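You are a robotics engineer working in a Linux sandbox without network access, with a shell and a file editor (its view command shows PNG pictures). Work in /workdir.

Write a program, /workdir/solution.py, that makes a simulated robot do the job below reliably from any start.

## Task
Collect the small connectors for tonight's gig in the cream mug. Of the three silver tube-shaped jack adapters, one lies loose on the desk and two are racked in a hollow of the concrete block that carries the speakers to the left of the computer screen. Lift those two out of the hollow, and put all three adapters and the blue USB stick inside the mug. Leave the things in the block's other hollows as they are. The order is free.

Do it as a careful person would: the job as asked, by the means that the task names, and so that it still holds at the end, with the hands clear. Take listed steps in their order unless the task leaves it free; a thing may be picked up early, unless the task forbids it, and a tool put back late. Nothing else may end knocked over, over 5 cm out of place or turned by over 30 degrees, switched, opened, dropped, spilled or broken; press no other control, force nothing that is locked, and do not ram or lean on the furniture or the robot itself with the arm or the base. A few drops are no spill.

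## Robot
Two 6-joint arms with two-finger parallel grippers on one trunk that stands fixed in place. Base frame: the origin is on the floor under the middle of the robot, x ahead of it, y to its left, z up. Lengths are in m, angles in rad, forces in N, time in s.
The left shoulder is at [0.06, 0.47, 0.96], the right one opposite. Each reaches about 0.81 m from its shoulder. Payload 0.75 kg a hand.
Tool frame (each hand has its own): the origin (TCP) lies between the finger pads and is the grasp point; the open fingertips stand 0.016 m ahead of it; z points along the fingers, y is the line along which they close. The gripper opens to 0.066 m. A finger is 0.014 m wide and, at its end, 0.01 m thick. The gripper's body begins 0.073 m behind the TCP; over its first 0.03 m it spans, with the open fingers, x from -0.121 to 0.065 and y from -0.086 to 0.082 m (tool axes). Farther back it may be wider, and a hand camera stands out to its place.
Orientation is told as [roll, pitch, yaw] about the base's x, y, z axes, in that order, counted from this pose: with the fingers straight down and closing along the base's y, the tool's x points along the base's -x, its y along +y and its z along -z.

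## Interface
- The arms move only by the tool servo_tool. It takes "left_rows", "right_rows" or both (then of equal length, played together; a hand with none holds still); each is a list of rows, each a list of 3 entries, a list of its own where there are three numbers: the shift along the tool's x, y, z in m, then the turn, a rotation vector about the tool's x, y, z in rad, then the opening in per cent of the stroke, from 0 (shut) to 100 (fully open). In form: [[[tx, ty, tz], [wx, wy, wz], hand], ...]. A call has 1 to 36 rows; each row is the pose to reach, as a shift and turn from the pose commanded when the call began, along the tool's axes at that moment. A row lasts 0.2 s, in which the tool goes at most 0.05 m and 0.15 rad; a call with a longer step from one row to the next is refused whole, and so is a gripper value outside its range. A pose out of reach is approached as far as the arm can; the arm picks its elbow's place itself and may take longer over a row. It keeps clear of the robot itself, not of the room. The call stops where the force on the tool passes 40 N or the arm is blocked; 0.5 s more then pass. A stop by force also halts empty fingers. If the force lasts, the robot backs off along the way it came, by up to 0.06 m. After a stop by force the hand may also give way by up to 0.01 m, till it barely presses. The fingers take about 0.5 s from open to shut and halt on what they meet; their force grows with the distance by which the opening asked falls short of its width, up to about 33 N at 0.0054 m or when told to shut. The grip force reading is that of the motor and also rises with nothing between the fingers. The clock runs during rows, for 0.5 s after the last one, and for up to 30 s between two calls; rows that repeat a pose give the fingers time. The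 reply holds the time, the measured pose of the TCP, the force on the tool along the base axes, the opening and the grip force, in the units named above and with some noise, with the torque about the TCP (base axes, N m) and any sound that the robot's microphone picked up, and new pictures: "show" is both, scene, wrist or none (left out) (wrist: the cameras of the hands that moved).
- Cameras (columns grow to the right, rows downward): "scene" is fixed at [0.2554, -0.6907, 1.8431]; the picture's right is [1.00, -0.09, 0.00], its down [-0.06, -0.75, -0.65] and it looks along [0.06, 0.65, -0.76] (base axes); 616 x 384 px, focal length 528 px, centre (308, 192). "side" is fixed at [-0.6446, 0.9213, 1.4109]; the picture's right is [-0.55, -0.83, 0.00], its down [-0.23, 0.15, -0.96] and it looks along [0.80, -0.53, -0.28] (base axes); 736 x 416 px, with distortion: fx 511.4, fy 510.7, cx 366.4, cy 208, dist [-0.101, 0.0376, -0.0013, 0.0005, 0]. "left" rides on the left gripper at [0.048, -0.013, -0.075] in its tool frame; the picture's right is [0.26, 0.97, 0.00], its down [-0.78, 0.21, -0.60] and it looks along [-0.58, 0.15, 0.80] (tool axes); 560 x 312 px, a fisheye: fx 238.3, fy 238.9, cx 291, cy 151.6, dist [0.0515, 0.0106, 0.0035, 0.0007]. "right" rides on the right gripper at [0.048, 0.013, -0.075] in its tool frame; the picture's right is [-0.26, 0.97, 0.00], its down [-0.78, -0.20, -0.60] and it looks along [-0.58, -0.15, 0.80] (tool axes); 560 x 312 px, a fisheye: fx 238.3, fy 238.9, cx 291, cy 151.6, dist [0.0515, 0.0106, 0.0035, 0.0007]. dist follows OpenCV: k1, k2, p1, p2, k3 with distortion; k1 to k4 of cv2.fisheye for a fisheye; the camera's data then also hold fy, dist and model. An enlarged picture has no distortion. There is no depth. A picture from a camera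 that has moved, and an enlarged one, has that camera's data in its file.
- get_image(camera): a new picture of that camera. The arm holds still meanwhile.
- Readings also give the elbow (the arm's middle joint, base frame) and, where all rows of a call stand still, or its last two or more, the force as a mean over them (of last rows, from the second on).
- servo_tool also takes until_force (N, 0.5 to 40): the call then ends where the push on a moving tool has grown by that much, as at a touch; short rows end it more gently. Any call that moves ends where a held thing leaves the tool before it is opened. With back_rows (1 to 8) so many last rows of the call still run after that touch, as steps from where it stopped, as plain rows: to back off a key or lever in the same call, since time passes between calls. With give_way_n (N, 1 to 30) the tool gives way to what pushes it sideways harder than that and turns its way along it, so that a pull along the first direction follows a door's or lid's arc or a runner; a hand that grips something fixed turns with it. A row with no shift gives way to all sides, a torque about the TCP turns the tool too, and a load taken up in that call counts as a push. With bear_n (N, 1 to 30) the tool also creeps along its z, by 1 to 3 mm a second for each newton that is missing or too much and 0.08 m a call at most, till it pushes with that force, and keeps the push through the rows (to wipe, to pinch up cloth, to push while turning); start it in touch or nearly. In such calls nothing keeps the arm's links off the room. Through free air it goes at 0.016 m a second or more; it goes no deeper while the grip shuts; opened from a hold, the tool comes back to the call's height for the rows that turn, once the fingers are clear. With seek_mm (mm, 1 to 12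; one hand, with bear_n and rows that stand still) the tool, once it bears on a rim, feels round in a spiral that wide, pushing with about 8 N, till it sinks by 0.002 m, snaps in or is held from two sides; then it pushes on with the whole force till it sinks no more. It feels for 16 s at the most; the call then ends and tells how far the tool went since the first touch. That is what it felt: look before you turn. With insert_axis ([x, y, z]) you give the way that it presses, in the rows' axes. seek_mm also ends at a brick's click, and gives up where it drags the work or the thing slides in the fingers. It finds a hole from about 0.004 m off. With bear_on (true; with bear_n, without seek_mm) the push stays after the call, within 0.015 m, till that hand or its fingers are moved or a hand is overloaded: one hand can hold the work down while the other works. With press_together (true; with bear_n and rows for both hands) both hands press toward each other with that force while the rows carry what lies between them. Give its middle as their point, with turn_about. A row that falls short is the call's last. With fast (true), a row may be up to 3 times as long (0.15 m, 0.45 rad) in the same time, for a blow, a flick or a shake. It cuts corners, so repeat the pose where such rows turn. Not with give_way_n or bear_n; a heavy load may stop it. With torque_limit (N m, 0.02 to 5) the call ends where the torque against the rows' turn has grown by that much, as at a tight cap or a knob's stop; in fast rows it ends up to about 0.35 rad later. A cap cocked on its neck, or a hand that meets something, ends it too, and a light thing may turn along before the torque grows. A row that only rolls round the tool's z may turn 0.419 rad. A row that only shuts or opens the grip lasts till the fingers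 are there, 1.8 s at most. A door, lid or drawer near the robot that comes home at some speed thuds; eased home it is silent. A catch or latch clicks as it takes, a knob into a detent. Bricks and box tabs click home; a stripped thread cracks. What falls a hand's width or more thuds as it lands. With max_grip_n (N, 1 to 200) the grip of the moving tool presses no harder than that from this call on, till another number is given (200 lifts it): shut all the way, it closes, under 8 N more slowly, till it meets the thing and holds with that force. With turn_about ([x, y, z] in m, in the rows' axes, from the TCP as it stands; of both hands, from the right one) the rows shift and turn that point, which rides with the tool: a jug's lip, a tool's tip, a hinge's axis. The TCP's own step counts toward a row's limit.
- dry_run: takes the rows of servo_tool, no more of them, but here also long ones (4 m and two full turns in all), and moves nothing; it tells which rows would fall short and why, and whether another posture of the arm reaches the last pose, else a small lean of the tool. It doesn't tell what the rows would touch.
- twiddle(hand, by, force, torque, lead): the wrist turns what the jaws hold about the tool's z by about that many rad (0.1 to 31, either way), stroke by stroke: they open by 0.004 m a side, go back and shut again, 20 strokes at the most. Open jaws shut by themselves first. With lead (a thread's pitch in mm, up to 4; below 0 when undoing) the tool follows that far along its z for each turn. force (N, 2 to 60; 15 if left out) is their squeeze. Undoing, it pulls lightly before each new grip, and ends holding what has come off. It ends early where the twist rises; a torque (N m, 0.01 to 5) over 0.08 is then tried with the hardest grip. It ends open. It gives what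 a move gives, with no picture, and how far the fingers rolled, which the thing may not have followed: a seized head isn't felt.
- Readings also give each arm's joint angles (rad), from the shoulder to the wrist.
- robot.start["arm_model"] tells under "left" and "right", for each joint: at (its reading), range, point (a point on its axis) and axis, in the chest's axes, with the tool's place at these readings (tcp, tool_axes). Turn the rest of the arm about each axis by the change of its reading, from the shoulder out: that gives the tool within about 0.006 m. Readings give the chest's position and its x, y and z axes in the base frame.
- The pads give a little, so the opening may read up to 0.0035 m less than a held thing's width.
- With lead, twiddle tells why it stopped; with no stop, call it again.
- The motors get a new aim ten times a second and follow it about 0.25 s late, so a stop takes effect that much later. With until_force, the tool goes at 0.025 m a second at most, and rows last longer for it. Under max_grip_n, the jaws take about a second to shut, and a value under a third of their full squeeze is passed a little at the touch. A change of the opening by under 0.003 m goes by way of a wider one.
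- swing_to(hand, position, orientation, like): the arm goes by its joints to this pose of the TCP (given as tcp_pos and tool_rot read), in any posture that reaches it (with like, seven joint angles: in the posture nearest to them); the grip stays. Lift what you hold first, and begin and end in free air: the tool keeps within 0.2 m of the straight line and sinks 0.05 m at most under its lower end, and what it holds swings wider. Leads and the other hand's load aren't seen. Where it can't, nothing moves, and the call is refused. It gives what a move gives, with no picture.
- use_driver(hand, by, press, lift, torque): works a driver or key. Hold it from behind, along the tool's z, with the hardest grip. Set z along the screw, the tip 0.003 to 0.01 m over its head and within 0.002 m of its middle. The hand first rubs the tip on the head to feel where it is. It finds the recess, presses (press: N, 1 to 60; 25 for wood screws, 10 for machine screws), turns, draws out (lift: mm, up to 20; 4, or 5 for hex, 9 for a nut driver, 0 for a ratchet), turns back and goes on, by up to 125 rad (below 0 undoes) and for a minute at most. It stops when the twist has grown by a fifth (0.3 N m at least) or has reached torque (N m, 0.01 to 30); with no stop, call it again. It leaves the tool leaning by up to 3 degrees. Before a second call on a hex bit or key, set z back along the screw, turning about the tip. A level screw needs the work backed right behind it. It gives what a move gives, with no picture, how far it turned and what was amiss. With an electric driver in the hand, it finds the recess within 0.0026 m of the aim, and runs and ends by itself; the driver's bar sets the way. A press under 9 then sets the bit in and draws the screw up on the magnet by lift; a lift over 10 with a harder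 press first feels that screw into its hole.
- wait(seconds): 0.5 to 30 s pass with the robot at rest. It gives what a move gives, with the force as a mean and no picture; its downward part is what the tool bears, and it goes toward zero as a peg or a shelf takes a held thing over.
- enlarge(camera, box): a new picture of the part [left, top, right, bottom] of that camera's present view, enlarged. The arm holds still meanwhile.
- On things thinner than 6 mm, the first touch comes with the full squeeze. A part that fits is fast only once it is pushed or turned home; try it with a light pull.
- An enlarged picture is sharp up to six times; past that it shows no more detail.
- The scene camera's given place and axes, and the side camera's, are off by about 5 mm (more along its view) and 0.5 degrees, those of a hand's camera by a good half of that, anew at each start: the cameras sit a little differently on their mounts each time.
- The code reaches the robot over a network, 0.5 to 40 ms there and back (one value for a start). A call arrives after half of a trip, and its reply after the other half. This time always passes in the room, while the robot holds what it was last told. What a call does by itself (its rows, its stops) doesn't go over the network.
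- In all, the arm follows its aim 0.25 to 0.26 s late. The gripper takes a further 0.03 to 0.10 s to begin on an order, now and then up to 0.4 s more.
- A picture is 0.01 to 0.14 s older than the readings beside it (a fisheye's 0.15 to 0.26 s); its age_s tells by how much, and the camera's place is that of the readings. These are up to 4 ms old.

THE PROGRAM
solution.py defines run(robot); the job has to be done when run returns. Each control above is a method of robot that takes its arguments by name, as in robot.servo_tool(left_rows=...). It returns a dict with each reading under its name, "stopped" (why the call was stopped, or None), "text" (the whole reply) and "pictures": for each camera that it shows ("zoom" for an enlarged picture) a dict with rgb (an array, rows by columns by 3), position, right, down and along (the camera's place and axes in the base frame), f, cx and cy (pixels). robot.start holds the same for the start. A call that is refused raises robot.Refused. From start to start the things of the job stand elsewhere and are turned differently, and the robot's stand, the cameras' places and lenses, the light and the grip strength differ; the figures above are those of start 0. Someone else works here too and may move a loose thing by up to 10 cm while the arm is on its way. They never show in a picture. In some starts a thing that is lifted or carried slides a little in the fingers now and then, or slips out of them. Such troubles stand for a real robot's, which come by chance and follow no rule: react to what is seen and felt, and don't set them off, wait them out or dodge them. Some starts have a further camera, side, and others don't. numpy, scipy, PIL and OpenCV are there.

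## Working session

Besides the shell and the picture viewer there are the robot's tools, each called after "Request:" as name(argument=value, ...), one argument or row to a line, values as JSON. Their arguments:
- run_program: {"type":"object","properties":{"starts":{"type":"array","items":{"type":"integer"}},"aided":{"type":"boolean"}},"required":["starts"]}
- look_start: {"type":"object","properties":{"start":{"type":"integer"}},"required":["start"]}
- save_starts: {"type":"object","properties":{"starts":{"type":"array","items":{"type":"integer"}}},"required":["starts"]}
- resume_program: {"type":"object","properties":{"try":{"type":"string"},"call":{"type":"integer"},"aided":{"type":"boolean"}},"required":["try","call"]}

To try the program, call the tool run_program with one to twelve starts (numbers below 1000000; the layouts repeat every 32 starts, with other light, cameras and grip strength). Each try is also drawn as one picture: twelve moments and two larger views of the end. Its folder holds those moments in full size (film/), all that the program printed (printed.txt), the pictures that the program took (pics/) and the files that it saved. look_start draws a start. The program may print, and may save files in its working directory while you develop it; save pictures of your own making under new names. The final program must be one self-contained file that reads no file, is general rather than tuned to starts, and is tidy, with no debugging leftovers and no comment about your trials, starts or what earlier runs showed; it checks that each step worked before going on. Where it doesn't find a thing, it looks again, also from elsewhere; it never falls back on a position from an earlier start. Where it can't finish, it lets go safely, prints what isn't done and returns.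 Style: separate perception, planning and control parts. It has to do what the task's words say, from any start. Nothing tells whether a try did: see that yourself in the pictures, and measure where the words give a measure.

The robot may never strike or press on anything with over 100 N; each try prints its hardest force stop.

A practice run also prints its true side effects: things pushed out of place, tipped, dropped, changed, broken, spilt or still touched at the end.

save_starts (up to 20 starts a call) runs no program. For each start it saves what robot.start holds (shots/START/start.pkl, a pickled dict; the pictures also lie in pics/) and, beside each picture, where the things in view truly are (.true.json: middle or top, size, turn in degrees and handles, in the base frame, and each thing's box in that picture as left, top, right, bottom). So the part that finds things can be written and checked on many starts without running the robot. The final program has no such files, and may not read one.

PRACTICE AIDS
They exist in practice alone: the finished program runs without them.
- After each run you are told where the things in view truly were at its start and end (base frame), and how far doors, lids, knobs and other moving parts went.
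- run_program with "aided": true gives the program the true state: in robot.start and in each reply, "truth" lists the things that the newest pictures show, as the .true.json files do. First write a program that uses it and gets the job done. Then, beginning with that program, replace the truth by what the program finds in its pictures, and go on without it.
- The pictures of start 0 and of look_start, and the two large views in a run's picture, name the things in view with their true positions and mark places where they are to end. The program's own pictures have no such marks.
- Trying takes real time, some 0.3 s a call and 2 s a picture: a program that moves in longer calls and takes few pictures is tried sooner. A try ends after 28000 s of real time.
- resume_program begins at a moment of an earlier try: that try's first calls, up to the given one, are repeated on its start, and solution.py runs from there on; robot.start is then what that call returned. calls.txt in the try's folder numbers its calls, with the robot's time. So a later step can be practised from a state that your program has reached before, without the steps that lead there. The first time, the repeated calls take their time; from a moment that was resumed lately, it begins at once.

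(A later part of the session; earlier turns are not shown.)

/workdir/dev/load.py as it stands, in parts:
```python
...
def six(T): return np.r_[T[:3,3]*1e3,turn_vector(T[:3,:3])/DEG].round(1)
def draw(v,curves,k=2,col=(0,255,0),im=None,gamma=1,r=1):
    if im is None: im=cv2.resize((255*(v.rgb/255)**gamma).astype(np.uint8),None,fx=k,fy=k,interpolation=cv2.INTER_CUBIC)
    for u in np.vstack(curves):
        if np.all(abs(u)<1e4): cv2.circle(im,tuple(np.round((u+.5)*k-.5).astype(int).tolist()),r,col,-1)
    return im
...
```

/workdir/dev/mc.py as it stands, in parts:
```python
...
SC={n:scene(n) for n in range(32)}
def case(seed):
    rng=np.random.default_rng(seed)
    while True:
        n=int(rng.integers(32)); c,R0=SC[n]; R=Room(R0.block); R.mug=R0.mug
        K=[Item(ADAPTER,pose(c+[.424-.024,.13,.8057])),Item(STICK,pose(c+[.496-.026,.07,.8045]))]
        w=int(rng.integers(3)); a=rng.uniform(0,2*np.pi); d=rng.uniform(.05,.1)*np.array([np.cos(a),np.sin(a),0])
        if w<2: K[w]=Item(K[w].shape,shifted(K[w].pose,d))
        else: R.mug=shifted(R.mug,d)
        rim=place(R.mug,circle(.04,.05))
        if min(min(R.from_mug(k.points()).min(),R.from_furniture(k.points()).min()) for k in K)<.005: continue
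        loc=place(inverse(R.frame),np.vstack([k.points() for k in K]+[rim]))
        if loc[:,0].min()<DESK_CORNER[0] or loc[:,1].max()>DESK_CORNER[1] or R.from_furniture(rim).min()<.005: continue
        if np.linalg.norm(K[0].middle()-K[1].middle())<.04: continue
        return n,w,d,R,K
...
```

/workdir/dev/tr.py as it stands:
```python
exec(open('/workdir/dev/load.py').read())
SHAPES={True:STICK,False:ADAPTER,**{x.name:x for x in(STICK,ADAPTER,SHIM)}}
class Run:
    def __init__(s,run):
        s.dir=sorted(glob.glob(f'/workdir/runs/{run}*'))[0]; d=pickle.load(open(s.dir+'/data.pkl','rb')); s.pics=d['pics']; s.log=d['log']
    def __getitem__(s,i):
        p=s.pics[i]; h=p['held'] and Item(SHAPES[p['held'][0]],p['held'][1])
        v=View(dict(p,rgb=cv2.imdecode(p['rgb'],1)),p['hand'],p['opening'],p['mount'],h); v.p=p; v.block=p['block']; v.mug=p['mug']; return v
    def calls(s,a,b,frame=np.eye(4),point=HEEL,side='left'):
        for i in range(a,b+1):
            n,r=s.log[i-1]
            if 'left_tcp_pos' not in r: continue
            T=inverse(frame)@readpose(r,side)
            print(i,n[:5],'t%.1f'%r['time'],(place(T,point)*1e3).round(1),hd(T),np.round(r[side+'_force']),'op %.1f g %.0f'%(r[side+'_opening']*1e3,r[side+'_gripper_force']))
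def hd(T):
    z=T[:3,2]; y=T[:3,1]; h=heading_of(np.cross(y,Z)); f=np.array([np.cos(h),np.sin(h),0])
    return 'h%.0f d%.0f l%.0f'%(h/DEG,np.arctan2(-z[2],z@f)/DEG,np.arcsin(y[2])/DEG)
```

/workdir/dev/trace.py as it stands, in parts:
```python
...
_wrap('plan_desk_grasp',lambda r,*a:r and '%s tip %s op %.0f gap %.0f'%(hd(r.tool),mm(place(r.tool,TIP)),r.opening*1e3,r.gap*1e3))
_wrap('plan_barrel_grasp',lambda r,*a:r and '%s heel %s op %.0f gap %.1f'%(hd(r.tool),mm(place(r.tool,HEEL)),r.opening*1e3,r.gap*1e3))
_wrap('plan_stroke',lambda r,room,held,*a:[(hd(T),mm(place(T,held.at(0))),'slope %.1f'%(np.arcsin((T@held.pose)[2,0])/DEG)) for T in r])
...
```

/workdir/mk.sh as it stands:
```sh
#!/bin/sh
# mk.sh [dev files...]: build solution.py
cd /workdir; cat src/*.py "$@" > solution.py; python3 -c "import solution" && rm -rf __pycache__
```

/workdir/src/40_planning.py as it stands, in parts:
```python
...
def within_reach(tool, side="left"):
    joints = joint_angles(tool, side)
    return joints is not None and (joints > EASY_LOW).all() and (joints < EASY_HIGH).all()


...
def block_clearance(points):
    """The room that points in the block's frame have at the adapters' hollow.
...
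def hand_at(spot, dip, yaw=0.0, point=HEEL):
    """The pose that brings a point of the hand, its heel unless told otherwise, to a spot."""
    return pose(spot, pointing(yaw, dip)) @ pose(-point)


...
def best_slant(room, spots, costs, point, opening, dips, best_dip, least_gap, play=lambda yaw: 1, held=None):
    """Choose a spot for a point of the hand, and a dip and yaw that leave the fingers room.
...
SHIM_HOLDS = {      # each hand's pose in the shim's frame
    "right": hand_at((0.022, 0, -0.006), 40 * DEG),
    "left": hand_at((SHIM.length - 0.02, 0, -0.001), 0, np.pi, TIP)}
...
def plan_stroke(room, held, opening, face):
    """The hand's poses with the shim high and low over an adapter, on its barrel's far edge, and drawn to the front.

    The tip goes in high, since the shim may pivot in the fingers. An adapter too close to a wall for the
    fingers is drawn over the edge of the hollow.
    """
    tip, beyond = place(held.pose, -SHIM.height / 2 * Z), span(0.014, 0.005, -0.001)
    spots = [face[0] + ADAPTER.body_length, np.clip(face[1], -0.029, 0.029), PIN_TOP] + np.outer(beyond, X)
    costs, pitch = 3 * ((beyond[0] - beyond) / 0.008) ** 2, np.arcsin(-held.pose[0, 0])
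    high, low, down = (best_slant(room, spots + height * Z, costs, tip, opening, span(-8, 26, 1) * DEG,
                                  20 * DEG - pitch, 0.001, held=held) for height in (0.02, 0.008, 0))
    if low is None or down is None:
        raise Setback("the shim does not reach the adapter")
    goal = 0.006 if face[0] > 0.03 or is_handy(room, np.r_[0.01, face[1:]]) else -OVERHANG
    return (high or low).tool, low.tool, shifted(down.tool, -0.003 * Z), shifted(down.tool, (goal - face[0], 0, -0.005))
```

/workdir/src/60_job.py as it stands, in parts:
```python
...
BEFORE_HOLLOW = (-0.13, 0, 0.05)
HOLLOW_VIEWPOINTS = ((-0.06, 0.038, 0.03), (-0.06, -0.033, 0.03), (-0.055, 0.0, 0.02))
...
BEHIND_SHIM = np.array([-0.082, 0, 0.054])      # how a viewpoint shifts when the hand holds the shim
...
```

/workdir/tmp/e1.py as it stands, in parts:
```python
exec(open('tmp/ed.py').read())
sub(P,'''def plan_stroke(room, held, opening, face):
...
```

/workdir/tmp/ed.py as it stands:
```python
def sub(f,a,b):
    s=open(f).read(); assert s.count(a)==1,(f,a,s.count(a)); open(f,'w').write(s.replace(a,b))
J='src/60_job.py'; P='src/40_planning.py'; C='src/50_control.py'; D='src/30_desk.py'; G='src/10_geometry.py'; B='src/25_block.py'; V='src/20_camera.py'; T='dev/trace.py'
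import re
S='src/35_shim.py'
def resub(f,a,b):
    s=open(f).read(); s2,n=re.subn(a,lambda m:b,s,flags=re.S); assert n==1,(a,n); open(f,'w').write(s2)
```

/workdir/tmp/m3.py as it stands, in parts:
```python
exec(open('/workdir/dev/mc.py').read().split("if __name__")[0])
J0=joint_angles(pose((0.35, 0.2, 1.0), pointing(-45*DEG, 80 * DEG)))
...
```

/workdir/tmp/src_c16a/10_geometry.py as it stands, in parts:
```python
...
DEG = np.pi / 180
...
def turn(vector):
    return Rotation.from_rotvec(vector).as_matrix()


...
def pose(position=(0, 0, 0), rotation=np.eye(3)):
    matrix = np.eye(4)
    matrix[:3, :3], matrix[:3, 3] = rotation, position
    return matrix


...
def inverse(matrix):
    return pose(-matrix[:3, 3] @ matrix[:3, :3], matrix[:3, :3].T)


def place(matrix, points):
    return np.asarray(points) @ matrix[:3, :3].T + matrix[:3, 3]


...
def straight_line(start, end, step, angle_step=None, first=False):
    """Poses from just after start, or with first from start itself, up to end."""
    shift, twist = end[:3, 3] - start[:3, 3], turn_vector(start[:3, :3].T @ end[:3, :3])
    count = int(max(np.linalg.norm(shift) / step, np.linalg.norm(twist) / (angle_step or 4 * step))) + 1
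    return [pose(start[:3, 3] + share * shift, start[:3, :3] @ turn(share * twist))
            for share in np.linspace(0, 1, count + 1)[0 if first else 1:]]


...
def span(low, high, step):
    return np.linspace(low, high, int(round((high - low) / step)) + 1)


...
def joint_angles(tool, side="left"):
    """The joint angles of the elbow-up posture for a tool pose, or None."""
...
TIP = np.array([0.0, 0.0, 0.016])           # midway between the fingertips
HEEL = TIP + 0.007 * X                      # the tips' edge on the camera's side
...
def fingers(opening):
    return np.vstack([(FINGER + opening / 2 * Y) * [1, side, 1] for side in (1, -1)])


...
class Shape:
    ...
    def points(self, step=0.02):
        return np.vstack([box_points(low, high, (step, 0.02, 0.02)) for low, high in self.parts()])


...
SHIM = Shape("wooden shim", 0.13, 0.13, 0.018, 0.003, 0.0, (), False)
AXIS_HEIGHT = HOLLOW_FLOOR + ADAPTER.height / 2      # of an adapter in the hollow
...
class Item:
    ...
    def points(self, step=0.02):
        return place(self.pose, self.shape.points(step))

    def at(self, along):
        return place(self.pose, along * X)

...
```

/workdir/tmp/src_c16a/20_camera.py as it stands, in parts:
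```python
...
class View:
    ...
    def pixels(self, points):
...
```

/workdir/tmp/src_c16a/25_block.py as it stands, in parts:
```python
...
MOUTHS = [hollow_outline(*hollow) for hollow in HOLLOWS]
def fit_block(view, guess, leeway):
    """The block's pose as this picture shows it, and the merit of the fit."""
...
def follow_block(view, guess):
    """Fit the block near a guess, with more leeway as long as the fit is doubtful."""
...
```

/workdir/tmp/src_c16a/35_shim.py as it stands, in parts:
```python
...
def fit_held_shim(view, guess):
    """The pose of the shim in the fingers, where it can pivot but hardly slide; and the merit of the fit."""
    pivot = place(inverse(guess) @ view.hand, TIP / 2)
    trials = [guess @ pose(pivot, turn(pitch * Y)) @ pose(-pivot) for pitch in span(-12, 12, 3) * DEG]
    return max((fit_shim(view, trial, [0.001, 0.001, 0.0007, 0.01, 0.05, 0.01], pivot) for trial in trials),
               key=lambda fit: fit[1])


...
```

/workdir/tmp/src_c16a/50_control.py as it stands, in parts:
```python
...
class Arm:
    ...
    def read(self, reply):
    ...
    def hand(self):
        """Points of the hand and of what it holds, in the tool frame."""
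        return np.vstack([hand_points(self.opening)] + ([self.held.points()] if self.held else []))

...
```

```bash
cd /workdir; cat > tmp/t_stroke.py <<'E'
src=open('/workdir/dev/mc.py').read(); exec(src[:src.index('def case')])
cs={}
for n,(c,R) in SC.items(): cs.setdefault(tuple(np.round(c,2)),(n,R))
print(len(cs))
def heldp(p):
    H=inverse(SHIM_HOLDS['left']); return Item(SHIM,pose(TIP/2,turn(p*DEG*Y))@pose(-TIP/2)@H)
for c,(n,R) in sorted(cs.items()):
    vs=[R.block@hand_at(BEHIND_SHIM+h,d*DEG-8*DEG) for h,d in [(BEFORE_HOLLOW,25)]+[(h,20) for h in HOLLOW_VIEWPOINTS]]
    print(c,n,'views',[within_reach(v) for v in vs],'j5',[round(joint_angles(v)[4],2) for v in vs],'j3',[round(joint_angles(v)[2],2) for v in vs])
    if c not in (min(cs),max(cs)) and n%5: continue
    for p in (0,4.5,9):
        held=heldp(p)
        for f in ((.045,.03),(.07,-.015),(.092,0),(.1,.02),(.08,-.031)):
            try:
                r=plan_stroke(R,held,.0165,np.r_[f,AXIS_HEIGHT]); hand=np.vstack([fingers(.0165),held.points(.005)])
                gap=min(block_clearance(place(T,hand)).min() for T in straight_line(r[0],r[1],.002,first=True))
                print('    ',p,f,' | '.join('%s %s'%(hd(T)[:-3],(place(T,held.at(0))*1e3).round().astype(int)) for T in r[:3]),'gap %.1f'%(gap*1e3),'j5 %.2f'%joint_angles(R.block@r[0])[4])
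            except Setback as e: print('    ',p,f,e)
E
python3 tmp/t_stroke.py
```

```text
10
(np.float64(0.0), np.float64(-0.05), np.float64(0.0)) 8 views [np.True_, np.True_, np.True_, np.True_] j5 [np.float64(1.7), np.float64(1.55), np.float64(1.58), np.float64(1.54)] j3 [np.float64(1.21), np.float64(1.54), np.float64(1.14), np.float64(1.36)]
     0 (0.045, 0.03) h0 d9 [77 29 31] | h0 d17 [77 29 19] | h0 d20 [78 29  8] gap 3.5 j5 1.33
     0 (0.07, -0.015) h0 d7 [102 -15  31] | h0 d13 [102 -15  19] | h0 d17 [102 -15   8] gap 3.7 j5 1.32
     0 (0.092, 0) h0 d3 [124   0  31] | h0 d9 [124   0  19] | h0 d13 [124   0   8] gap 4.1 j5 1.31
     0 (0.1, 0.02) h0 d3 [132  20  31] | h0 d8 [132  20  19] | h0 d12 [132  20   8] gap 3.3 j5 1.29
     0 (0.08, -0.031) h-6 d4 [112 -29  31] | h-6 d10 [112 -29  19] | h-6 d13 [112 -29   8] gap 3.4 j5 1.22
     4.5 (0.045, 0.03) h0 d5 [77 29 31] | h0 d13 [77 29 19] | h0 d15 [78 29  8] gap 3.3 j5 1.36
     4.5 (0.07, -0.015) h0 d2 [102 -15  31] | h0 d9 [102 -15  19] | h0 d13 [102 -15   8] gap 3.4 j5 1.36
     4.5 (0.092, 0) h0 d-1 [124   0  31] | h0 d5 [124   0  19] | h0 d8 [124   0   8] gap 3.4 j5 1.34
     4.5 (0.1, 0.02) h0 d-1 [132  20  31] | h0 d4 [132  20  19] | h0 d8 [132  20   8] gap 3.3 j5 1.33
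     4.5 (0.08, -0.031) h-6 d-1 [112 -29  31] | h-6 d5 [112 -29  19] | h-6 d9 [112 -29   8] gap 3.5 j5 1.27
     9 (0.045, 0.03) h0 d-0 [77 29 31] | h0 d8 [77 29 19] | h0 d11 [78 29  8] gap 3.5 j5 1.41
     9 (0.07, -0.015) h0 d-2 [102 -15  31] | h0 d4 [102 -15  19] | h0 d9 [102 -15   8] gap 3.7 j5 1.39
     9 (0.092, 0) h0 d-6 [124   0  31] | h0 d-0 [124   0  19] | h0 d4 [124   0   8] gap 4.5 j5 1.39
     9 (0.1, 0.02) h0 d-6 [132  20  31] | h0 d-0 [132  20  19] | h0 d4 [132  20   8] gap 3.3 j5 1.38
     9 (0.08, -0.031) h-6 d-6 [112 -29  31] | h-6 d1 [112 -29  19] | h-6 d4 [112 -29   8] gap 3.0 j5 1.32
(np.float64(0.0), np.float64(0.0), np.float64(0.0)) 0 views [np.True_, np.True_, np.True_, np.True_] j5 [np.float64(1.64), np.float64(1.48), np.float64(1.51), np.float64(1.48)] j3 [np.float64(1.47), np.float64(1.75), np.float64(1.41), np.float64(1.59)]
     0 (0.045, 0.03) h0 d9 [77 29 31] | h0 d17 [77 29 19] | h0 d20 [78 29  8] gap 3.5 j5 1.26
     0 (0.07, -0.015) h0 d7 [102 -15  31] | h0 d13 [102 -15  19] | h0 d17 [102 -15   8] gap 3.7 j5 1.26
     0 (0.092, 0) h0 d3 [124   0  31] | h0 d9 [124   0  19] | h0 d13 [124   0   8] gap 4.1 j5 1.25
     0 (0.1, 0.02) h0 d3 [132  20  31] | h0 d8 [132  20  19] | h0 d12 [132  20   8] gap 3.3 j5 1.23
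     0 (0.08, -0.031) h-6 d4 [112 -29  31] | h-6 d10 [112 -29  19] | h-6 d13 [112 -29   8] gap 3.4 j5 1.17
     4.5 (0.045, 0.03) h0 d5 [77 29 31] | h0 d13 [77 29 19] | h0 d15 [78 29  8] gap 3.3 j5 1.30
     4.5 (0.07, -0.015) h0 d2 [102 -15  31] | h0 d9 [102 -15  19] | h0 d13 [102 -15   8] gap 3.4 j5 1.30
     4.5 (0.092, 0) h0 d-1 [124   0  31] | h0 d5 [124   0  19] | h0 d8 [124   0   8] gap 3.4 j5 1.29
     4.5 (0.1, 0.02) h0 d-1 [132  20  31] | h0 d4 [132  20  19] | h0 d8 [132  20   8] gap 3.3 j5 1.27
     4.5 (0.08, -0.031) h-6 d-1 [112 -29  31] | h-6 d5 [112 -29  19] | h-6 d9 [112 -29   8] gap 3.5 j5 1.23
     9 (0.045, 0.03) h0 d-0 [77 29 31] | h0 d8 [77 29 19] | h0 d11 [78 29  8] gap 3.5 j5 1.36
     9 (0.07, -0.015) h0 d-2 [102 -15  31] | h0 d4 [102 -15  19] | h0 d9 [102 -15   8] gap 3.7 j5 1.34
     9 (0.092, 0) h0 d-6 [124   0  31] | h0 d-0 [124   0  19] | h0 d4 [124   0   8] gap 4.5 j5 1.35
     9 (0.1, 0.02) h0 d-6 [132  20  31] | h0 d-0 [132  20  19] | h0 d4 [132  20   8] gap 3.3 j5 1.34
     9 (0.08, -0.031) h-6 d-6 [112 -29  31] | h-6 d1 [112 -29  19] | h-6 d4 [112 -29   8] gap 3.0 j5 1.29
(np.float64(0.0), np.float64(0.05), np.float64(0.0)) 5 views [np.True_, np.True_, np.True_, np.True_] j5 [np.float64(1.58), np.float64(1.42), np.float64(1.44), np.float64(1.41)] j3 [np.float64(1.69), np.float64(1.93), np.float64(1.63), np.float64(1.79)]
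     0 (0.045, 0.03) h0 d9 [77 29 31] | h0 d17 [77 29 19] | h0 d20 [78 29  8] gap 3.5 j5 1.19
     0 (0.07, -0.015) h0 d7 [102 -15  31] | h0 d13 [102 -15  19] | h0 d17 [102 -15   8] gap 3.7 j5 1.19
     0 (0.092, 0) h0 d3 [124   0  31] | h0 d9 [124   0  19] | h0 d13 [124   0   8] gap 4.1 j5 1.19
     0 (0.1, 0.02) h0 d3 [132  20  31] | h0 d8 [132  20  19] | h0 d12 [132  20   8] gap 3.3 j5 1.17
     0 (0.08, -0.031) h-6 d4 [112 -29  31] | h-6 d10 [112 -29  19] | h-6 d13 [112 -29   8] gap 3.4 j5 1.11
     4.5 (0.045, 0.03) h0 d5 [77 29 31] | h0 d13 [77 29 19] | h0 d15 [78 29  8] gap 3.3 j5 1.23
     4.5 (0.07, -0.015) h0 d2 [102 -15  31] | h0 d9 [102 -15  19] | h0 d13 [102 -15   8] gap 3.4 j5 1.24
     4.5 (0.092, 0) h0 d-1 [124   0  31] | h0 d5 [124   0  19] | h0 d8 [124   0   8] gap 3.4 j5 1.24
     4.5 (0.1, 0.02) h0 d-1 [132  20  31] | h0 d4 [132  20  19] | h0 d8 [132  20   8] gap 3.3 j5 1.22
     4.5 (0.08, -0.031) h-6 d-1 [112 -29  31] | h-6 d5 [112 -29  19] | h-6 d9 [112 -29   8] gap 3.5 j5 1.18
     9 (0.045, 0.03) h0 d-0 [77 29 31] | h0 d8 [77 29 19] | h0 d11 [78 29  8] gap 3.5 j5 1.30
     9 (0.07, -0.015) h0 d-2 [102 -15  31] | h0 d4 [102 -15  19] | h0 d9 [102 -15   8] gap 3.7 j5 1.29
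     9 (0.092, 0) h0 d-6 [124   0  31] | h0 d-0 [124   0  19] | h0 d4 [124   0   8] gap 4.5 j5 1.31
     9 (0.1, 0.02) h0 d-6 [132  20  31] | h0 d-0 [132  20  19] | h0 d4 [132  20   8] gap 3.3 j5 1.29
     9 (0.08, -0.031) h-6 d-6 [112 -29  31] | h-6 d1 [112 -29  19] | h-6 d4 [112 -29   8] gap 3.0 j5 1.25
(np.float64(0.05), np.float64(0.0), np.float64(0.0)) 3 views [np.True_, np.True_, np.True_, np.True_] j5 [np.float64(1.56), np.float64(1.4), np.float64(1.44), np.float64(1.4)] j3 [np.float64(1.37), np.float64(1.63), np.float64(1.26), np.float64(1.46)]
(np.float64(0.05), np.float64(0.05), np.float64(0.0)) 2 views [np.True_, np.True_, np.True_, np.True_] j5 [np.float64(1.49), np.float64(1.32), np.float64(1.36), np.float64(1.33)] j3 [np.float64(1.59), np.float64(1.81), np.float64(1.49), np.float64(1.66)]
(np.float64(0.05), np.float64(0.1), np.float64(0.0)) 31 views [np.True_, np.True_, np.True_, np.True_] j5 [np.float64(1.41), np.float64(1.23), np.float64(1.28), np.float64(1.25)] j3 [np.float64(1.78), np.float64(1.96), np.float64(1.67), np.float64(1.83)]
(np.float64(0.1), np.float64(0.0), np.float64(0.0)) 1 views [np.True_, np.True_, np.True_, np.True_] j5 [np.float64(1.48), np.float64(1.32), np.float64(1.37), np.float64(1.33)] j3 [np.float64(1.24), np.float64(1.48), np.float64(1.06), np.float64(1.29)]
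(np.float64(0.1), np.float64(0.05), np.float64(0.0)) 9 views [np.True_, np.True_, np.True_, np.True_] j5 [np.float64(1.4), np.float64(1.24), np.float64(1.29), np.float64(1.25)] j3 [np.float64(1.47), np.float64(1.66), np.float64(1.31), np.float64(1.5)]
(np.float64(0.1), np.float64(0.35), np.float64(0.0)) 16 views [np.True_, np.True_, np.True_, np.True_] j5 [np.float64(0.7), np.float64(0.52), np.float64(0.68), np.float64(0.62)] j3 [np.float64(2.18), np.float64(2.16), np.float64(2.02), np.float64(2.1)]
(np.float64(0.15), np.float64(0.1), np.float64(0.0)) 20 views [np.True_, np.True_, np.True_, np.True_] j5 [np.float64(1.25), np.float64(1.08), np.float64(1.15), np.float64(1.11)] j3 [np.float64(1.5), np.float64(1.64), np.float64(1.31), np.float64(1.48)]
     0 (0.045, 0.03) h0 d9 [77 29 31] | h0 d17 [77 29 19] | h0 d20 [78 29  8] gap 3.5 j5 0.92
     0 (0.07, -0.015) h0 d7 [102 -15  31] | h0 d13 [102 -15  19] | h0 d17 [102 -15   8] gap 3.7 j5 0.93
     0 (0.092, 0) h0 d3 [124   0  31] | h0 d9 [124   0  19] | h0 d13 [124   0   8] gap 4.1 j5 0.92
     0 (0.1, 0.02) h0 d3 [132  20  31] | h0 d8 [132  20  19] | h0 d12 [132  20   8] gap 3.3 j5 0.89
     0 (0.08, -0.031) h-6 d4 [112 -29  31] | h-6 d10 [112 -29  19] | h-6 d13 [112 -29   8] gap 3.4 j5 0.83
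     4.5 (0.045, 0.03) h0 d5 [77 29 31] | h0 d13 [77 29 19] | h0 d15 [78 29  8] gap 3.3 j5 0.95
     4.5 (0.07, -0.015) h0 d2 [102 -15  31] | h0 d9 [102 -15  19] | h0 d13 [102 -15   8] gap 3.4 j5 0.97
     4.5 (0.092, 0) h0 d-1 [124   0  31] | h0 d5 [124   0  19] | h0 d8 [124   0   8] gap 3.4 j5 0.95
     4.5 (0.1, 0.02) h0 d-1 [132  20  31] | h0 d4 [132  20  19] | h0 d8 [132  20   8] gap 3.3 j5 0.93
     4.5 (0.08, -0.031) h-6 d-1 [112 -29  31] | h-6 d5 [112 -29  19] | h-6 d9 [112 -29   8] gap 3.5 j5 0.88
     9 (0.045, 0.03) h0 d-0 [77 29 31] | h0 d8 [77 29 19] | h0 d11 [78 29  8] gap 3.5 j5 1.01
     9 (0.07, -0.015) h0 d-2 [102 -15  31] | h0 d4 [102 -15  19] | h0 d9 [102 -15   8] gap 3.7 j5 1.00
     9 (0.092, 0) h0 d-6 [124   0  31] | h0 d-0 [124   0  19] | h0 d4 [124   0   8] gap 4.5 j5 1.01
     9 (0.1, 0.02) h0 d-6 [132  20  31] | h0 d-0 [132  20  19] | h0 d4 [132  20   8] gap 3.3 j5 0.99
     9 (0.08, -0.031) h-6 d-6 [112 -29  31] | h-6 d1 [112 -29  19] | h-6 d4 [112 -29   8] gap 3.0 j5 0.94
```

```bash
cd /workdir; cat > tmp/e2.py <<'E'
exec(open('tmp/ed.py').read())
sub(P,'''    high, low, down = (best_slant(room, spots + height * Z, costs, tip, opening, span(-8, 26, 1) * DEG,
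                                  20 * DEG - pitch, 0.001, held=held) for height in (0.02, 0.008, 0))
''','''    high, low, down = (best_slant(room, spots + height * Z, costs, tip, opening, span(-8, 26, 1) * DEG,
                                  slope * DEG - pitch, 0.001, held=held)
                       for height, slope in ((0.018, 3), (0.008, 20), (0, 20)))
''')
E
python3 tmp/e2.py; sed -i 's/if c not in (min(cs),max(cs)) and n%5: continue/if n!=9: continue/' tmp/t_stroke.py; python3 tmp/t_stroke.py | grep -v views; python3 dev/mklabs.py 065_start300:111:2 068_start315:70:2 && awk 'length>120' src/*.py
```

```text
10
     0 (0.045, 0.03) h0 d3 [77 29 29] | h0 d17 [77 29 19] | h0 d20 [78 29  8] gap 3.5 j5 1.12
     0 (0.07, -0.015) h0 d3 [102 -15  29] | h0 d13 [102 -15  19] | h0 d17 [102 -15   8] gap 4.5 j5 1.10
     0 (0.092, 0) h0 d3 [124   0  29] | h0 d9 [124   0  19] | h0 d13 [124   0   8] gap 4.1 j5 1.05
     0 (0.1, 0.02) h0 d3 [132  20  29] | h0 d8 [132  20  19] | h0 d12 [132  20   8] gap 3.3 j5 1.03
     0 (0.08, -0.031) h-6 d3 [112 -29  29] | h-6 d10 [112 -29  19] | h-6 d13 [112 -29   8] gap 3.5 j5 0.97
     4.5 (0.045, 0.03) h0 d-2 [77 29 29] | h0 d13 [77 29 19] | h0 d15 [78 29  8] gap 3.5 j5 1.18
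     4.5 (0.07, -0.015) h0 d-2 [102 -15  29] | h0 d9 [102 -15  19] | h0 d13 [102 -15   8] gap 3.4 j5 1.14
     4.5 (0.092, 0) h0 d-2 [124   0  29] | h0 d5 [124   0  19] | h0 d8 [124   0   8] gap 3.4 j5 1.10
     4.5 (0.1, 0.02) h0 d-2 [132  20  29] | h0 d4 [132  20  19] | h0 d8 [132  20   8] gap 3.3 j5 1.08
     4.5 (0.08, -0.031) h-6 d-2 [112 -29  29] | h-6 d5 [112 -29  19] | h-6 d9 [112 -29   8] gap 3.5 j5 1.03
     9 (0.045, 0.03) h0 d-6 [77 29 29] | h0 d8 [77 29 19] | h0 d11 [78 29  8] gap 3.5 j5 1.24
     9 (0.07, -0.015) h0 d-6 [102 -15  29] | h0 d4 [102 -15  19] | h0 d9 [102 -15   8] gap 4.5 j5 1.19
     9 (0.092, 0) h0 d-6 [124   0  29] | h0 d-0 [124   0  19] | h0 d4 [124   0   8] gap 5.0 j5 1.14
     9 (0.1, 0.02) h0 d-6 [132  20  29] | h0 d-0 [132  20  19] | h0 d4 [132  20   8] gap 3.3 j5 1.13
     9 (0.08, -0.031) h-6 d-6 [112 -29  29] | h-6 d1 [112 -29  19] | h-6 d4 [112 -29   8] gap 3.0 j5 1.08
065_start300:111:2 /workdir/runs/065_start300 198.8 [0.4319, -0.0329, 0.9749]
068_start315:70:2 /workdir/runs/068_start315 140.6 [0.4395, 0.0007, 0.9493]
```

Request:
resume_program(
  try="065_start300",
  call=111,
  aided=true,
)

```text
start 300: the program ran to its end; ended at 967 s after 432 calls; force stops 0; side effects: none; picture: runs/074_start300/film.png
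truly, at the start (base frame, m): jack adapter middle [0.692, 0.283, 1.0], turned -58.0 degrees; mug middle [0.456, -0.052, 0.847], turned -32.0 degrees; jack adapter middle [0.714, 0.25, 1.0], turned -60.0 degrees; jack adapter middle [0.524, 0.13, 0.806], turned -90.0 degrees; usb stick middle [0.596, 0.07, 0.804], turned -90.0 degrees; ctrl key middle [0.49, -0.289, 0.807], slid to -0.0 (shut 0.0, open 0.002); fn key middle [0.489, -0.313, 0.807], slid to -0.0 (shut 0.0, open 0.002); shift key middle [0.508, -0.299, 0.809], slid to -0.0 (shut 0.0, open 0.002); alt key middle [0.489, -0.336, 0.807], slid to -0.0 (shut 0.0, open 0.002); caps key middle [0.526, -0.295, 0.81], slid to -0.0 (shut 0.0, open 0.002); z key middle [0.507, -0.329, 0.809], slid to -0.0 (shut 0.0, open 0.002); a key middle [0.525, -0.321, 0.81], slid to -0.0 (shut 0.0, open 0.002); piano a 2 key middle [0.442, -0.167, 0.73], turned to -0.0 degrees (shut 0.0, open 3.0); tab key middle [0.544, -0.293, 0.812], slid to -0.0 (shut 0.0, open 0.002); piano b 2 key middle [0.441, -0.19, 0.73], turned to -0.0 degrees (shut 0.0, open 3.0); piano g 2 key middle [0.442, -0.142, 0.73], turned to -0.0 degrees (shut 0.0, open 3.0)
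truly, at the end (base frame, m): mug middle [0.456, -0.052, 0.847], turned -32.0 degrees; jack adapter middle [0.45, -0.065, 0.831], turned -38.0 degrees; usb stick middle [0.439, -0.03, 0.816], turned -2.0 degrees; recorder new button middle [0.61, 0.296, 0.875], slid to -0.0 (shut 0.0, open 0.002); recorder power button middle [0.606, 0.314, 0.875], slid to -0.0 (shut 0.0, open 0.002); recorder check button middle [0.614, 0.278, 0.875], slid to -0.0 (shut 0.0, open 0.002); recorder play button middle [0.618, 0.26, 0.875], slid to -0.0 (shut 0.0, open 0.002); recorder record button middle [0.622, 0.242, 0.875], slid to -0.0 (shut 0.0, open 0.002); portable recorder middle [0.638, 0.283, 0.848], turned -78.0 degrees; pocket tuner middle [0.761, 0.176, 1.013], turned -59.0 degrees; left key middle [0.483, -0.561, 0.807], slid to -0.0 (shut 0.0, open 0.002); ctrl key middle [0.484, -0.529, 0.807], slid to -0.0 (shut 0.0, open 0.002); down key middle [0.482, -0.58, 0.807], slid to -0.0 (shut 0.0, open 0.002); menu key middle [0.484, -0.499, 0.807], slid to -0.0 (shut 0.0, open 0.002)
truly, parts that move: ctrl key slides from 0 (shut) to 2 (open) mm: -0 at the start, -0 to -0 on the way, -0 at the end; fn key slides from 0 (shut) to 2 (open) mm: -0 at the start, -0 to -0 on the way, -0 at the end; shift key slides from 0 (shut) to 2 (open) mm: -0 at the start, -0 to -0 on the way, -0 at the end; alt key slides from 0 (shut) to 2 (open) mm: -0 at the start, -0 to -0 on the way, -0 at the end; caps key slides from 0 (shut) to 2 (open) mm: -0 at the start, -0 to -0 on the way, -0 at the end; z key slides from 0 (shut) to 2 (open) mm: -0 at the start, -0 to -0 on the way, -0 at the end; a key slides from 0 (shut) to 2 (open) mm: -0 at the start, -0 to -0 on the way, -0 at the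 end; piano a 2 key turns from 0 (shut) to 3 (open) degrees: -0 at the start, -0 to -0 on the way, -0 at the end
065_start300:111:2
Setback: the block's hollows were not recognised
Setback: the block's hollows were not recognised
A jack adapter is in the mug.
A jack adapter is in the mug.
A USB stick is in the mug.
All four connectors are in the mug.
```

```bash
cd /workdir; grep -E "find_barrel|plan_stroke|sight_held|steer|pull_forward|look_into|EXC|grip " runs/074_start300/trace.txt | cut -c1-300 | head -60
```

```text
2 look_into_hollow
14   find_barrel_faces p6 0.72[92.4 -1.5  5.6] 0.30[88.  -8.7  5.9] 0.29[102.6 -16.8   7.1] m[456 -52 847] y-32 t0 j[ 780  307 1000] y-57 t90 j[524 130 806] y-90 t90 u[596  70 804] y-90 t90 2.7s
91   plan_shim_grip p17 h-15 d40 l0 0.011 0.0s
95   plan_shim_grip p19 h-12 d40 l0 0.014 0.0s
128 pull_forward
128 look_into_hollow
140   find_barrel_faces p33 0.60[89.9 -0.9  5.5] 0.27[124.7   0.9   6. ] 0.23[54.  -3.7  7. ] m[456 -52 847] y-32 t0 j[ 780  307 1000] y-57 t90 j[524 130 806] y-90 t90 u[596  70 804] y-90 t90 w[ 598  207 1063] y28 t11 2.8s
141   sight_held_shim p34 [  -0.6    0.3  126.2  127.2    0.  -127.3]
141   plan_stroke p34 [('h0 d3 l0', array([124.5,  -1.5,  29.1]), 'slope 3.1'), ('h0 d9 l0', array([124.7,  -1.5,  19.1]), 'slope 9.1'), ('h0 d12 l0', array([124.8,  -1.5,   8.1]), 'slope 12.1'), ('h0 d12 l0', array([38.3, -1.5,  6.1]), 'slope 12.1')] 1.8s
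147   steer p36 heel [-122.     0.1   30.3] miss [ 0.5  0.4 -0.6] F [-7.  6. -1.]
155   steer p38 heel [-25.5  -2.6  30.6] miss [ 0.6 -0.8 -0.3] F [ 2. -0.  1.]
165   steer p40 heel [15.  -1.8 29.8] miss [ 0.9  0.1 -1.1] F [ 8. -6. -0.]
173   steer p42 heel [14.6 -1.6 29.4] miss [0.  0.2 0.6] F [-7.  5. -0.]
176 look_into_hollow
180 EXC in look_into_hollow Setback("the block's hollows were not recognised")
181 pull_forward
181 look_into_hollow
192   find_barrel_faces p50 0.64[78.3 -1.6  5.2] 0.27[101.4   0.3   6.9] 0.23[77.1  5.8  6.9] m[456 -52 847] y-32 t0 j[ 766  299 1000] y-58 t90 j[524 130 806] y-90 t90 u[596  70 804] y-90 t90 w[ 597  206 1057] y28 t17 2.6s
193   sight_held_shim p51 [  12.3    0.6  125.6  119.9   -0.2 -134. ]
193   plan_stroke p51 [('h0 d-3 l0', array([124.5,  -1.5,  29.1]), 'slope 3.4'), ('h0 d3 l0', array([124.7,  -1.5,  19.1]), 'slope 9.4'), ('h0 d6 l0', array([124.8,  -1.5,   8.1]), 'slope 12.4'), ('h0 d6 l0', array([38.3, -1.5,  6.1]), 'slope 12.4')] 1.9s
201   steer p53 heel [-121.9   -1.2   30.2] miss [-0.1 -0.6 -1.4] F [-2. -0. -2.]
208   steer p55 heel [-24.8  -2.5  31.7] miss [ 0.5 -0.4  0.1] F [ 12. -10.  -2.]
212   steer p56 heel [14.9 -1.3 32.5] miss [0.1 0.8 0.8] F [14. -8.  0.]
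217   steer p58 heel [15.7 -1.6 29.7] miss [ 0.2  0.5 -0.5] F [12. -7. -0.]
220 look_into_hollow
224 EXC in look_into_hollow Setback("the block's hollows were not recognised")
225 pull_forward
225 look_into_hollow
236   find_barrel_faces p66 0.59[30.  -3.8  5.7] 0.26[59.3 -1.5  5.9] 0.20[-0.5 -9.4  6.9] m[456 -52 847] y-32 t0 j[ 727  276 1000] y-58 t90 j[524 130 806] y-90 t90 u[596  70 804] y-90 t90 w[ 597  207 1059] y28 t17 2.7s
286 look_into_hollow
299   find_barrel_faces p81 0.72[30.2 -4.   6. ] 0.33[129.   11.2   5.9] 0.28[ 23.3 -10.2   6.5] m[456 -52 847] y-32 t0 j[ 727  276 1000] y-58 t90 j[524 130 806] y-90 t90 u[596  70 804] y-90 t90 2.6s
304   steer p82 heel [-12.7  -2.    7. ] miss [-0.7 -1.  -1.2] F [ 5. -4. -1.]
310   steer p83 heel [22.5 -2.7  7.8] miss [ 0.3  1.2 -0.4] F [-8.  4. -3.]
313   steer p83 heel [41.7 -4.4  6.7] miss [-0.5 -0.4 -1.5] F [ 1. -1. -2.]
315   grip p83 op 11.5 held [   6.4   -0.     3.2   -0.  -104.5   -0. ] m[456 -52 847] y-32 t0 j[ 727  274 1000] y-64 t91 j[524 130 806] y-90 t90 u[596  70 804] y-90 t90
334 look_into_hollow
346   find_barrel_faces p92 0.28[106.4  -3.6   6.9] 0.26[118.2   3.7   6.7] 0.26[ 98.9 -17.4   6.5] m[456 -52 847] y-32 t0 j[524 130 806] y-90 t90 u[596  70 804] y-90 t90 2.7s
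378   grip p99 op 11.4 held [ -11.3    0.     8.9 -178.2   -0.   -24.1] m[456 -52 847] y-32 t0 j[524 127 806] y-90 t91 u[596  70 804] y-90 t90
416   grip p108 op 17.1 held [ -20.3   -0.1    3.  -167.3   -2.1  -53.7] m[456 -52 847] y-32 t0 j[449 -68 831] y-29 t0 u[596  63 805] y-90 t90
```

```bash
cd /workdir; cat > tmp/an2.py <<'E'
exec(open('/workdir/dev/tr.py').read())
R=Run(sys.argv[1]); a,b=map(int,sys.argv[2:4])
for i in range(a,b+1):
    v=R[i]
    if not v.model or v.p['side']!='left' or not v.held: continue
    held=v.held; v.held=None
    s,m=fit_held_shim(v,v.hand@held.pose); h=Item(SHIM,inverse(v.hand)@s)
    w=R[i]; w.held=h; block,mb=follow_block(w,v.block); _,mb0=follow_block(R[i],v.block)
    S=inverse(block)@s; T=inverse(block)@v.hand
    t=[x for x in v.p['truth'] if x['name']=='wooden shim']
    print(i,v.p['call'],'shim %.2f'%m,six(h.pose)[:3],'blk %.2f/%.2f'%(mb,mb0),'tip',(S[:3,3]*1e3).round(1),'slope %.1f'%(np.arcsin(S[2,0])/DEG),'heel',(place(T,HEEL)*1e3).round(1),hd(T),t and (np.round(np.array(t[0]['centre'])*1e3),t[0]['tilt']),flush=True)
E
python3 tmp/an2.py 074 27 66; python3 - <<'E'
exec(open('/workdir/dev/tr.py').read())
R=Run('074'); B=R[42].block
R.calls(160,182,B); R.calls(212,224,R[58].block)
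E
```

```text
27 131 shim 0.64 [  0.6  -0.4 126.5] blk 0.99/0.99 tip [-102.8   -0.6   84.9] slope 18.4 heel [-209.9   -0.6  112.6] h0 d18 l-1 (array([ 532.,  175., 1096.]), 17)
28 133 shim 0.56 [ -0.1   0.  126.7] blk 0.99/0.99 tip [-34.7  34.1  65.5] slope 12.2 heel [-144.4   35.9   81.5] h-1 d12 l-0 (array([ 574.,  238., 1071.]), 11)
30 136 shim 0.60 [  0.1  -0.3 126. ] blk 0.95/0.95 tip [-32.6 -29.6  63.7] slope 12.6 heel [-141.6  -29.2   80. ] h-0 d12 l0 (array([ 606.,  181., 1069.]), 11)
32 139 shim 0.67 [ -0.2   0.1 126.6] blk 0.99/0.99 tip [-27.5  -2.8  59.5] slope 12.7 heel [-137.    -2.3   76.4] h-0 d12 l-0 (array([ 598.,  207., 1063.]), 11)
34 141 shim 0.72 [ -0.6   0.3 126.2] blk 1.00/1.00 tip [-27.7  -2.5  59.3] slope 12.8 heel [-136.9   -2.1   76.2] h-0 d13 l-0 (array([ 598.,  207., 1064.]), 11)
35 145 shim 0.76 [ -0.3   0.8 126.7] blk 0.97/0.96 tip [-16.   -2.1  28.3] slope 2.6 heel [-126.9   -0.8   26. ] h-1 d3 l-0 (array([ 607.,  213., 1023.]), 2)
36 147 shim 0.76 [  0.2   0.5 126.9] blk 0.96/0.96 tip [-11.    1.3  32.2] slope 2.7 heel [-122.     0.1   30.3] h0 d2 l0 (array([ 610.,  217., 1028.]), 2)
37 150 shim 0.76 [  0.2   0.4 126.8] blk 0.96/0.96 tip [85.3  1.4 26.3] slope 3.1 heel [-25.7   0.6  25.2] h0 d3 l1 (array([ 695.,  262., 1023.]), 3)
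38 155 shim 0.82 [  0.6   0.8 126.3] blk 0.96/0.96 tip [85.  -1.9 30.9] slope 3.7 heel [-25.5  -2.6  30.6] h-0 d3 l-0 (array([ 696.,  260., 1028.]), 3)
39 161 shim 0.69 [  4.7   0.5 126.7] blk 0.90/0.90 tip [124.   -0.3  25.6] slope 5.2 heel [13.3 -1.3 28.8] h0 d3 l0 (array([ 730.,  279., 1025.]), 5)
40 165 shim 0.74 [  4.3   0.6 126.4] blk 0.93/0.93 tip [125.4  -1.1  26.4] slope 5.4 heel [15.  -1.8 29.8] h0 d3 l-0 (array([ 731.,  279., 1026.]), 5)
41 170 shim 0.58 [  9.6  -0.1 126.6] blk 0.91/0.91 tip [124.7   0.    9.9] slope 13.9 heel [15.9 -0.6 30.1] h0 d9 l0 (array([ 732.,  281., 1022.]), 11)
42 173 shim 0.58 [  9.4  -0.4 126.7] blk 0.94/0.94 tip [123.7  -1.8  10.4] slope 13.3 heel [14.6 -1.6 29.4] h0 d9 l-0 (array([ 731.,  279., 1021.]), 11)
43 180 shim 0.74 [  7.5   0.3 126.5] blk 0.52/0.52 tip [-56.1  35.   46.8] slope 15.9 heel [-163.9   30.4   70.7] h2 d12 l-1 (array([ 578.,  241., 1083.]), 15)
44 183 shim 0.65 [  5.7   0.3 126.5] blk 1.00/1.00 tip [-100.9    0.2   85.7] slope 20.1 heel [-206.9   -1.6  117.1] h1 d17 l-1 (array([ 534.,  176., 1099.]), 20)
45 185 shim 0.61 [  6.1   0.8 126.4] blk 1.00/1.00 tip [-35.5  33.6  57.4] slope 15.3 heel [-143.6   34.5   79.7] h-1 d12 l0 (array([ 575.,  236., 1067.]), 15)
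47 188 shim 0.57 [  6.4   0.5 126.1] blk 0.97/0.97 tip [-34.3 -28.9  59.5] slope 15.9 heel [-141.9  -29.5   82.8] h0 d13 l-0 (array([ 606.,  181., 1068.]), 15)
49 191 shim 0.58 [ 12.5   0.3 125.8] blk 0.98/0.94 tip [-30.9  -2.7  46.4] slope 18.3 heel [-137.2   -2.4   74.5] h-0 d12 l0 (array([ 597.,  206., 1057.]), 17)
51 193 shim 0.58 [ 12.3   0.6 125.6] blk 0.97/0.94 tip [-30.9  -2.4  46.7] slope 18.6 heel [-136.9   -2.4   75.2] h-0 d12 l0 (array([ 597.,  206., 1057.]), 17)
52 197 shim 0.64 [ 12.7   0.8 125.3] blk 0.95/0.97 tip [-17.6  -5.3  30.5] slope 3.2 heel [-127.1   -3.3   29.8] h-1 d-3 l-0 (array([ 608.,  211., 1025.]), 2)
53 201 shim 0.62 [ 12.4   1.  125.5] blk 0.97/0.97 tip [-12.2  -0.3  30.9] slope 3.2 heel [-121.9   -1.2   30.2] h-0 d-3 l-0 (array([ 611.,  216., 1027.]), 2)
54 205 shim 0.58 [ -0.8   1.4 126.7] blk 0.98/0.98 tip [85.8  2.6 40.8] slope -3.1 heel [-24.4   1.1  27.4] h0 d-3 l1 (array([ 695.,  263., 1024.]), 2)
55 208 shim 0.78 [ 11.9   0.7 126.3] blk 0.96/0.96 tip [85.7 -1.8 33. ] slope 2.6 heel [-24.8  -2.5  31.7] h0 d-3 l0 (array([ 696.,  259., 1028.]), 2)
56 212 shim 0.55 [ -9.7   2.2 125.7] blk 0.89/0.95 tip [123.4   0.8  55.6] slope -7.7 heel [14.9 -1.3 32.4] h0 d-3 l0 (array([ 730.,  279., 1029.]), 2)
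57 214 shim 0.54 [-11.    1.7 125.3] blk 0.92/0.93 tip [126.5   2.5  41.1] slope -2.0 heel [16.5 -0.6 28.5] h1 d3 l0 (array([ 732.,  281., 1021.]), 8)
58 217 shim 0.51 [ 10.7   0.4 126.7] blk 0.88/0.91 tip [126.   -0.8  20.2] slope 8.3 heel [15.6 -1.7 29.7] h0 d3 l0 (array([ 732.,  279., 1022.]), 9)
59 224 shim 0.66 [ 12.1   1.2 126.5] blk 0.55/0.55 tip [-53.7  43.2  41.5] slope 17.5 heel [-160.9   42.2   68.7] h0 d12 l-1 (array([ 578.,  240., 1080.]), 17)
60 227 shim 0.53 [ 18.7   0.4 125. ] blk 0.97/0.97 tip [-103.5    1.8   75.8] slope 26.8 heel [-203.9    0.3  119.6] h1 d17 l-1 (array([ 535.,  177., 1098.]), 22)
61 229 shim 0.57 [ 11.9   1.1 126.5] blk 0.99/1.00 tip [-39.7  33.3  54.1] slope 18.0 heel [-146.7   32.5   82.1] h-0 d12 l0 (array([ 573.,  234., 1066.]), 17)
63 232 shim 0.57 [ 11.8   0.2 125.8] blk 0.94/0.94 tip [-33.5 -29.   52.5] slope 18.3 heel [-139.9  -29.5   80.4] h0 d12 l0 (array([ 607.,  181., 1064.]), 17)
65 235 shim 0.60 [ 12.2   1.  125.7] blk 0.99/1.00 tip [-30.9  -1.9  48.3] slope 18.4 heel [-137.    -2.    76.3] h-0 d12 l-0 (array([ 597.,  207., 1059.]), 17)
160 servo t481.1 [14.7  0.6 27.7] h1 d3 l0 [-5.  4.  1.] op 16.8 g 33
162 servo t482.8 [16.2 -0.9 31.4] h0 d3 l-0 [ 1. -1. -0.] op 16.8 g 33
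163 servo t484.3 [16.1 -0.6 30.4] h0 d3 l-0 [11. -8. -0.] op 16.8 g 33
164 servo t485.8 [16.  -0.1 29.2] h0 d3 l0 [ 8. -6. -0.] op 16.8 g 33
166 servo t488.5 [15.7  0.3 24.9] h0 d9 l1 [ 4. -3. -1.] op 16.8 g 33
167 servo t490.1 [15.2  1.3 27. ] h1 d9 l0 [ 16. -11.   0.] op 16.8 g 32
168 servo t491.6 [15.4  0.9 28.4] h0 d9 l0 [-9.  7. -0.] op 16.8 g 34
169 servo t493.2 [15.9 -0.6 30.1] h0 d9 l0 [-7.  3.  0.] op 16.8 g 33
171 servo t494.9 [14.7 -1.6 28. ] h0 d9 l-0 [ 3. -2.  0.] op 16.8 g 33
172 servo t496.5 [14.7 -1.6 29. ] h0 d9 l-0 [-7.  5. -0.] op 16.8 g 33
174 servo t498.8 [16.  -2.  24.7] h-0 d12 l0 [ 0. -2.  1.] op 16.8 g 33
175 servo t503.5 [-70.2  -2.8  24.8] h-0 d12 l0 [ 18. -13.   0.] op 16.8 g 33
176 servo t505.1 [-69.3  -1.1  35.9] h-0 d12 l0 [-9.  8.  0.] op 16.8 g 33
177 servo t506.6 [-75.6  -1.3  38.8] h-0 d12 l0 [-2.  1.  0.] op 16.8 g 33
178 servo t509.1 [-131.9   -0.9   40.7] h-0 d13 l0 [ 2. -1. -1.] op 16.8 g 33
179 servo t511.1 [-141.8   37.9   85.4] h0 d12 l0 [ 3. -3.  0.] op 16.8 g 33
181 servo t514.9 [-212.3    1.8  106.3] h-0 d17 l0 [-4.  8. -5.] op 16.8 g 33
182 servo t516.8 [-212.1   -0.6  103.1] h-0 d17 l0 [ 0. -2. -1.] op 16.8 g 33
213 servo t563.2 [16.5 -0.6 28.4] h1 d3 l0 [ 2. -1. -2.] op 16.8 g 34
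215 servo t564.9 [15.3 -0.5 28.9] h0 d3 l0 [-2.  2. -2.] op 16.8 g 34
216 servo t566.6 [15.8 -1.6 29.7] h0 d3 l0 [12. -7. -0.] op 16.8 g 33
218 servo t568.9 [16.  -1.5 26.3] h0 d6 l-0 [ 2. -2. -8.] op 16.8 g 33
219 servo t573.6 [-70.5  -2.2  25.2] h-0 d6 l-0 [ 18. -14.  -3.] op 16.8 g 33
220 servo t575.4 [-67.6  -2.1  37.5] h-0 d6 l-0 [ 10. -10.   1.] op 16.8 g 33
221 servo t577.0 [-73.7  -1.5  40.6] h-0 d6 l-1 [ 8. -7.  1.] op 16.8 g 32
222 servo t579.5 [-132.1   -2.7   42.5] h-0 d6 l-0 [-1.  2. -2.] op 16.8 g 34
223 servo t581.6 [-142.6   37.7   85. ] h0 d12 l-1 [ 5. -6.  1.] op 16.8 g 33
```

```bash
cd /workdir; cat > tmp/v1.py <<'E'
exec(open('/workdir/dev/tr.py').read())
R=Run('074'); ims=[]
for i,j in ((43,45),(59,61)):
    v=R[i]; b,m=follow_block(v,v.block); g=R[j+1].block
    b2,m2=follow_block(v,g)
    print(m,six(inverse(v.block)@b),m2,six(inverse(v.block)@b2))
    for lw in (0.008, 0.015, 0.022, 0.03): 
        bb,mm_=fit_block(v,v.block,lw); print('  ',lw,round(mm_,2),six(inverse(v.block)@bb))
    im=draw(v,[v.pixels(place(v.block,x)) for x in MOUTHS],2,(255,0,0),gamma=.7)
    draw(v,[v.pixels(place(b,x)) for x in MOUTHS],2,(0,0,255),im); draw(v,[v.pixels(place(b2,x)) for x in MOUTHS],2,(0,255,0),im)
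    ims.append(im[:400,100:900][::-1,::-1])
cv2.imwrite('tmp/z.png',np.hstack(ims)[...,::-1])
E
python3 tmp/v1.py
```

```text
0.5243246470547867 [ 9.7  3.8 14.8  0.5  0.1  0.3] 0.5714285714285714 [ -3.1   2.4 -11.4   0.4  -0.4  -0.5]
   0.008 0.24 [ 1.7  3.6  7.8 -1.3  0.   0. ]
   0.015 0.51 [ 5.5 10.5 14.9  0.5 -0.1 -0.8]
   0.022 0.52 [ 9.7  3.8 14.8  0.5  0.1  0.3]
   0.03 0.51 [ 8.3  3.5 14.8  0.5 -0.3  0.8]
0.554115505559271 [ 7.4  4.8 14.7  0.6  0.1 -0.1] 0.5546218487394958 [ -4.4   1.5 -11.7   0.8  -0.6  -1. ]
   0.008 0.32 [1.1 1.1 7.  1.  0.  0.1]
   0.015 0.55 [ 7.4  4.8 14.7  0.6  0.1 -0.1]
   0.022 0.54 [ 9.   2.9 14.6  0.6  0.2  0.1]
   0.03 0.55 [17.7 -4.2 14.7  0.6  0.3 -0.1]
```

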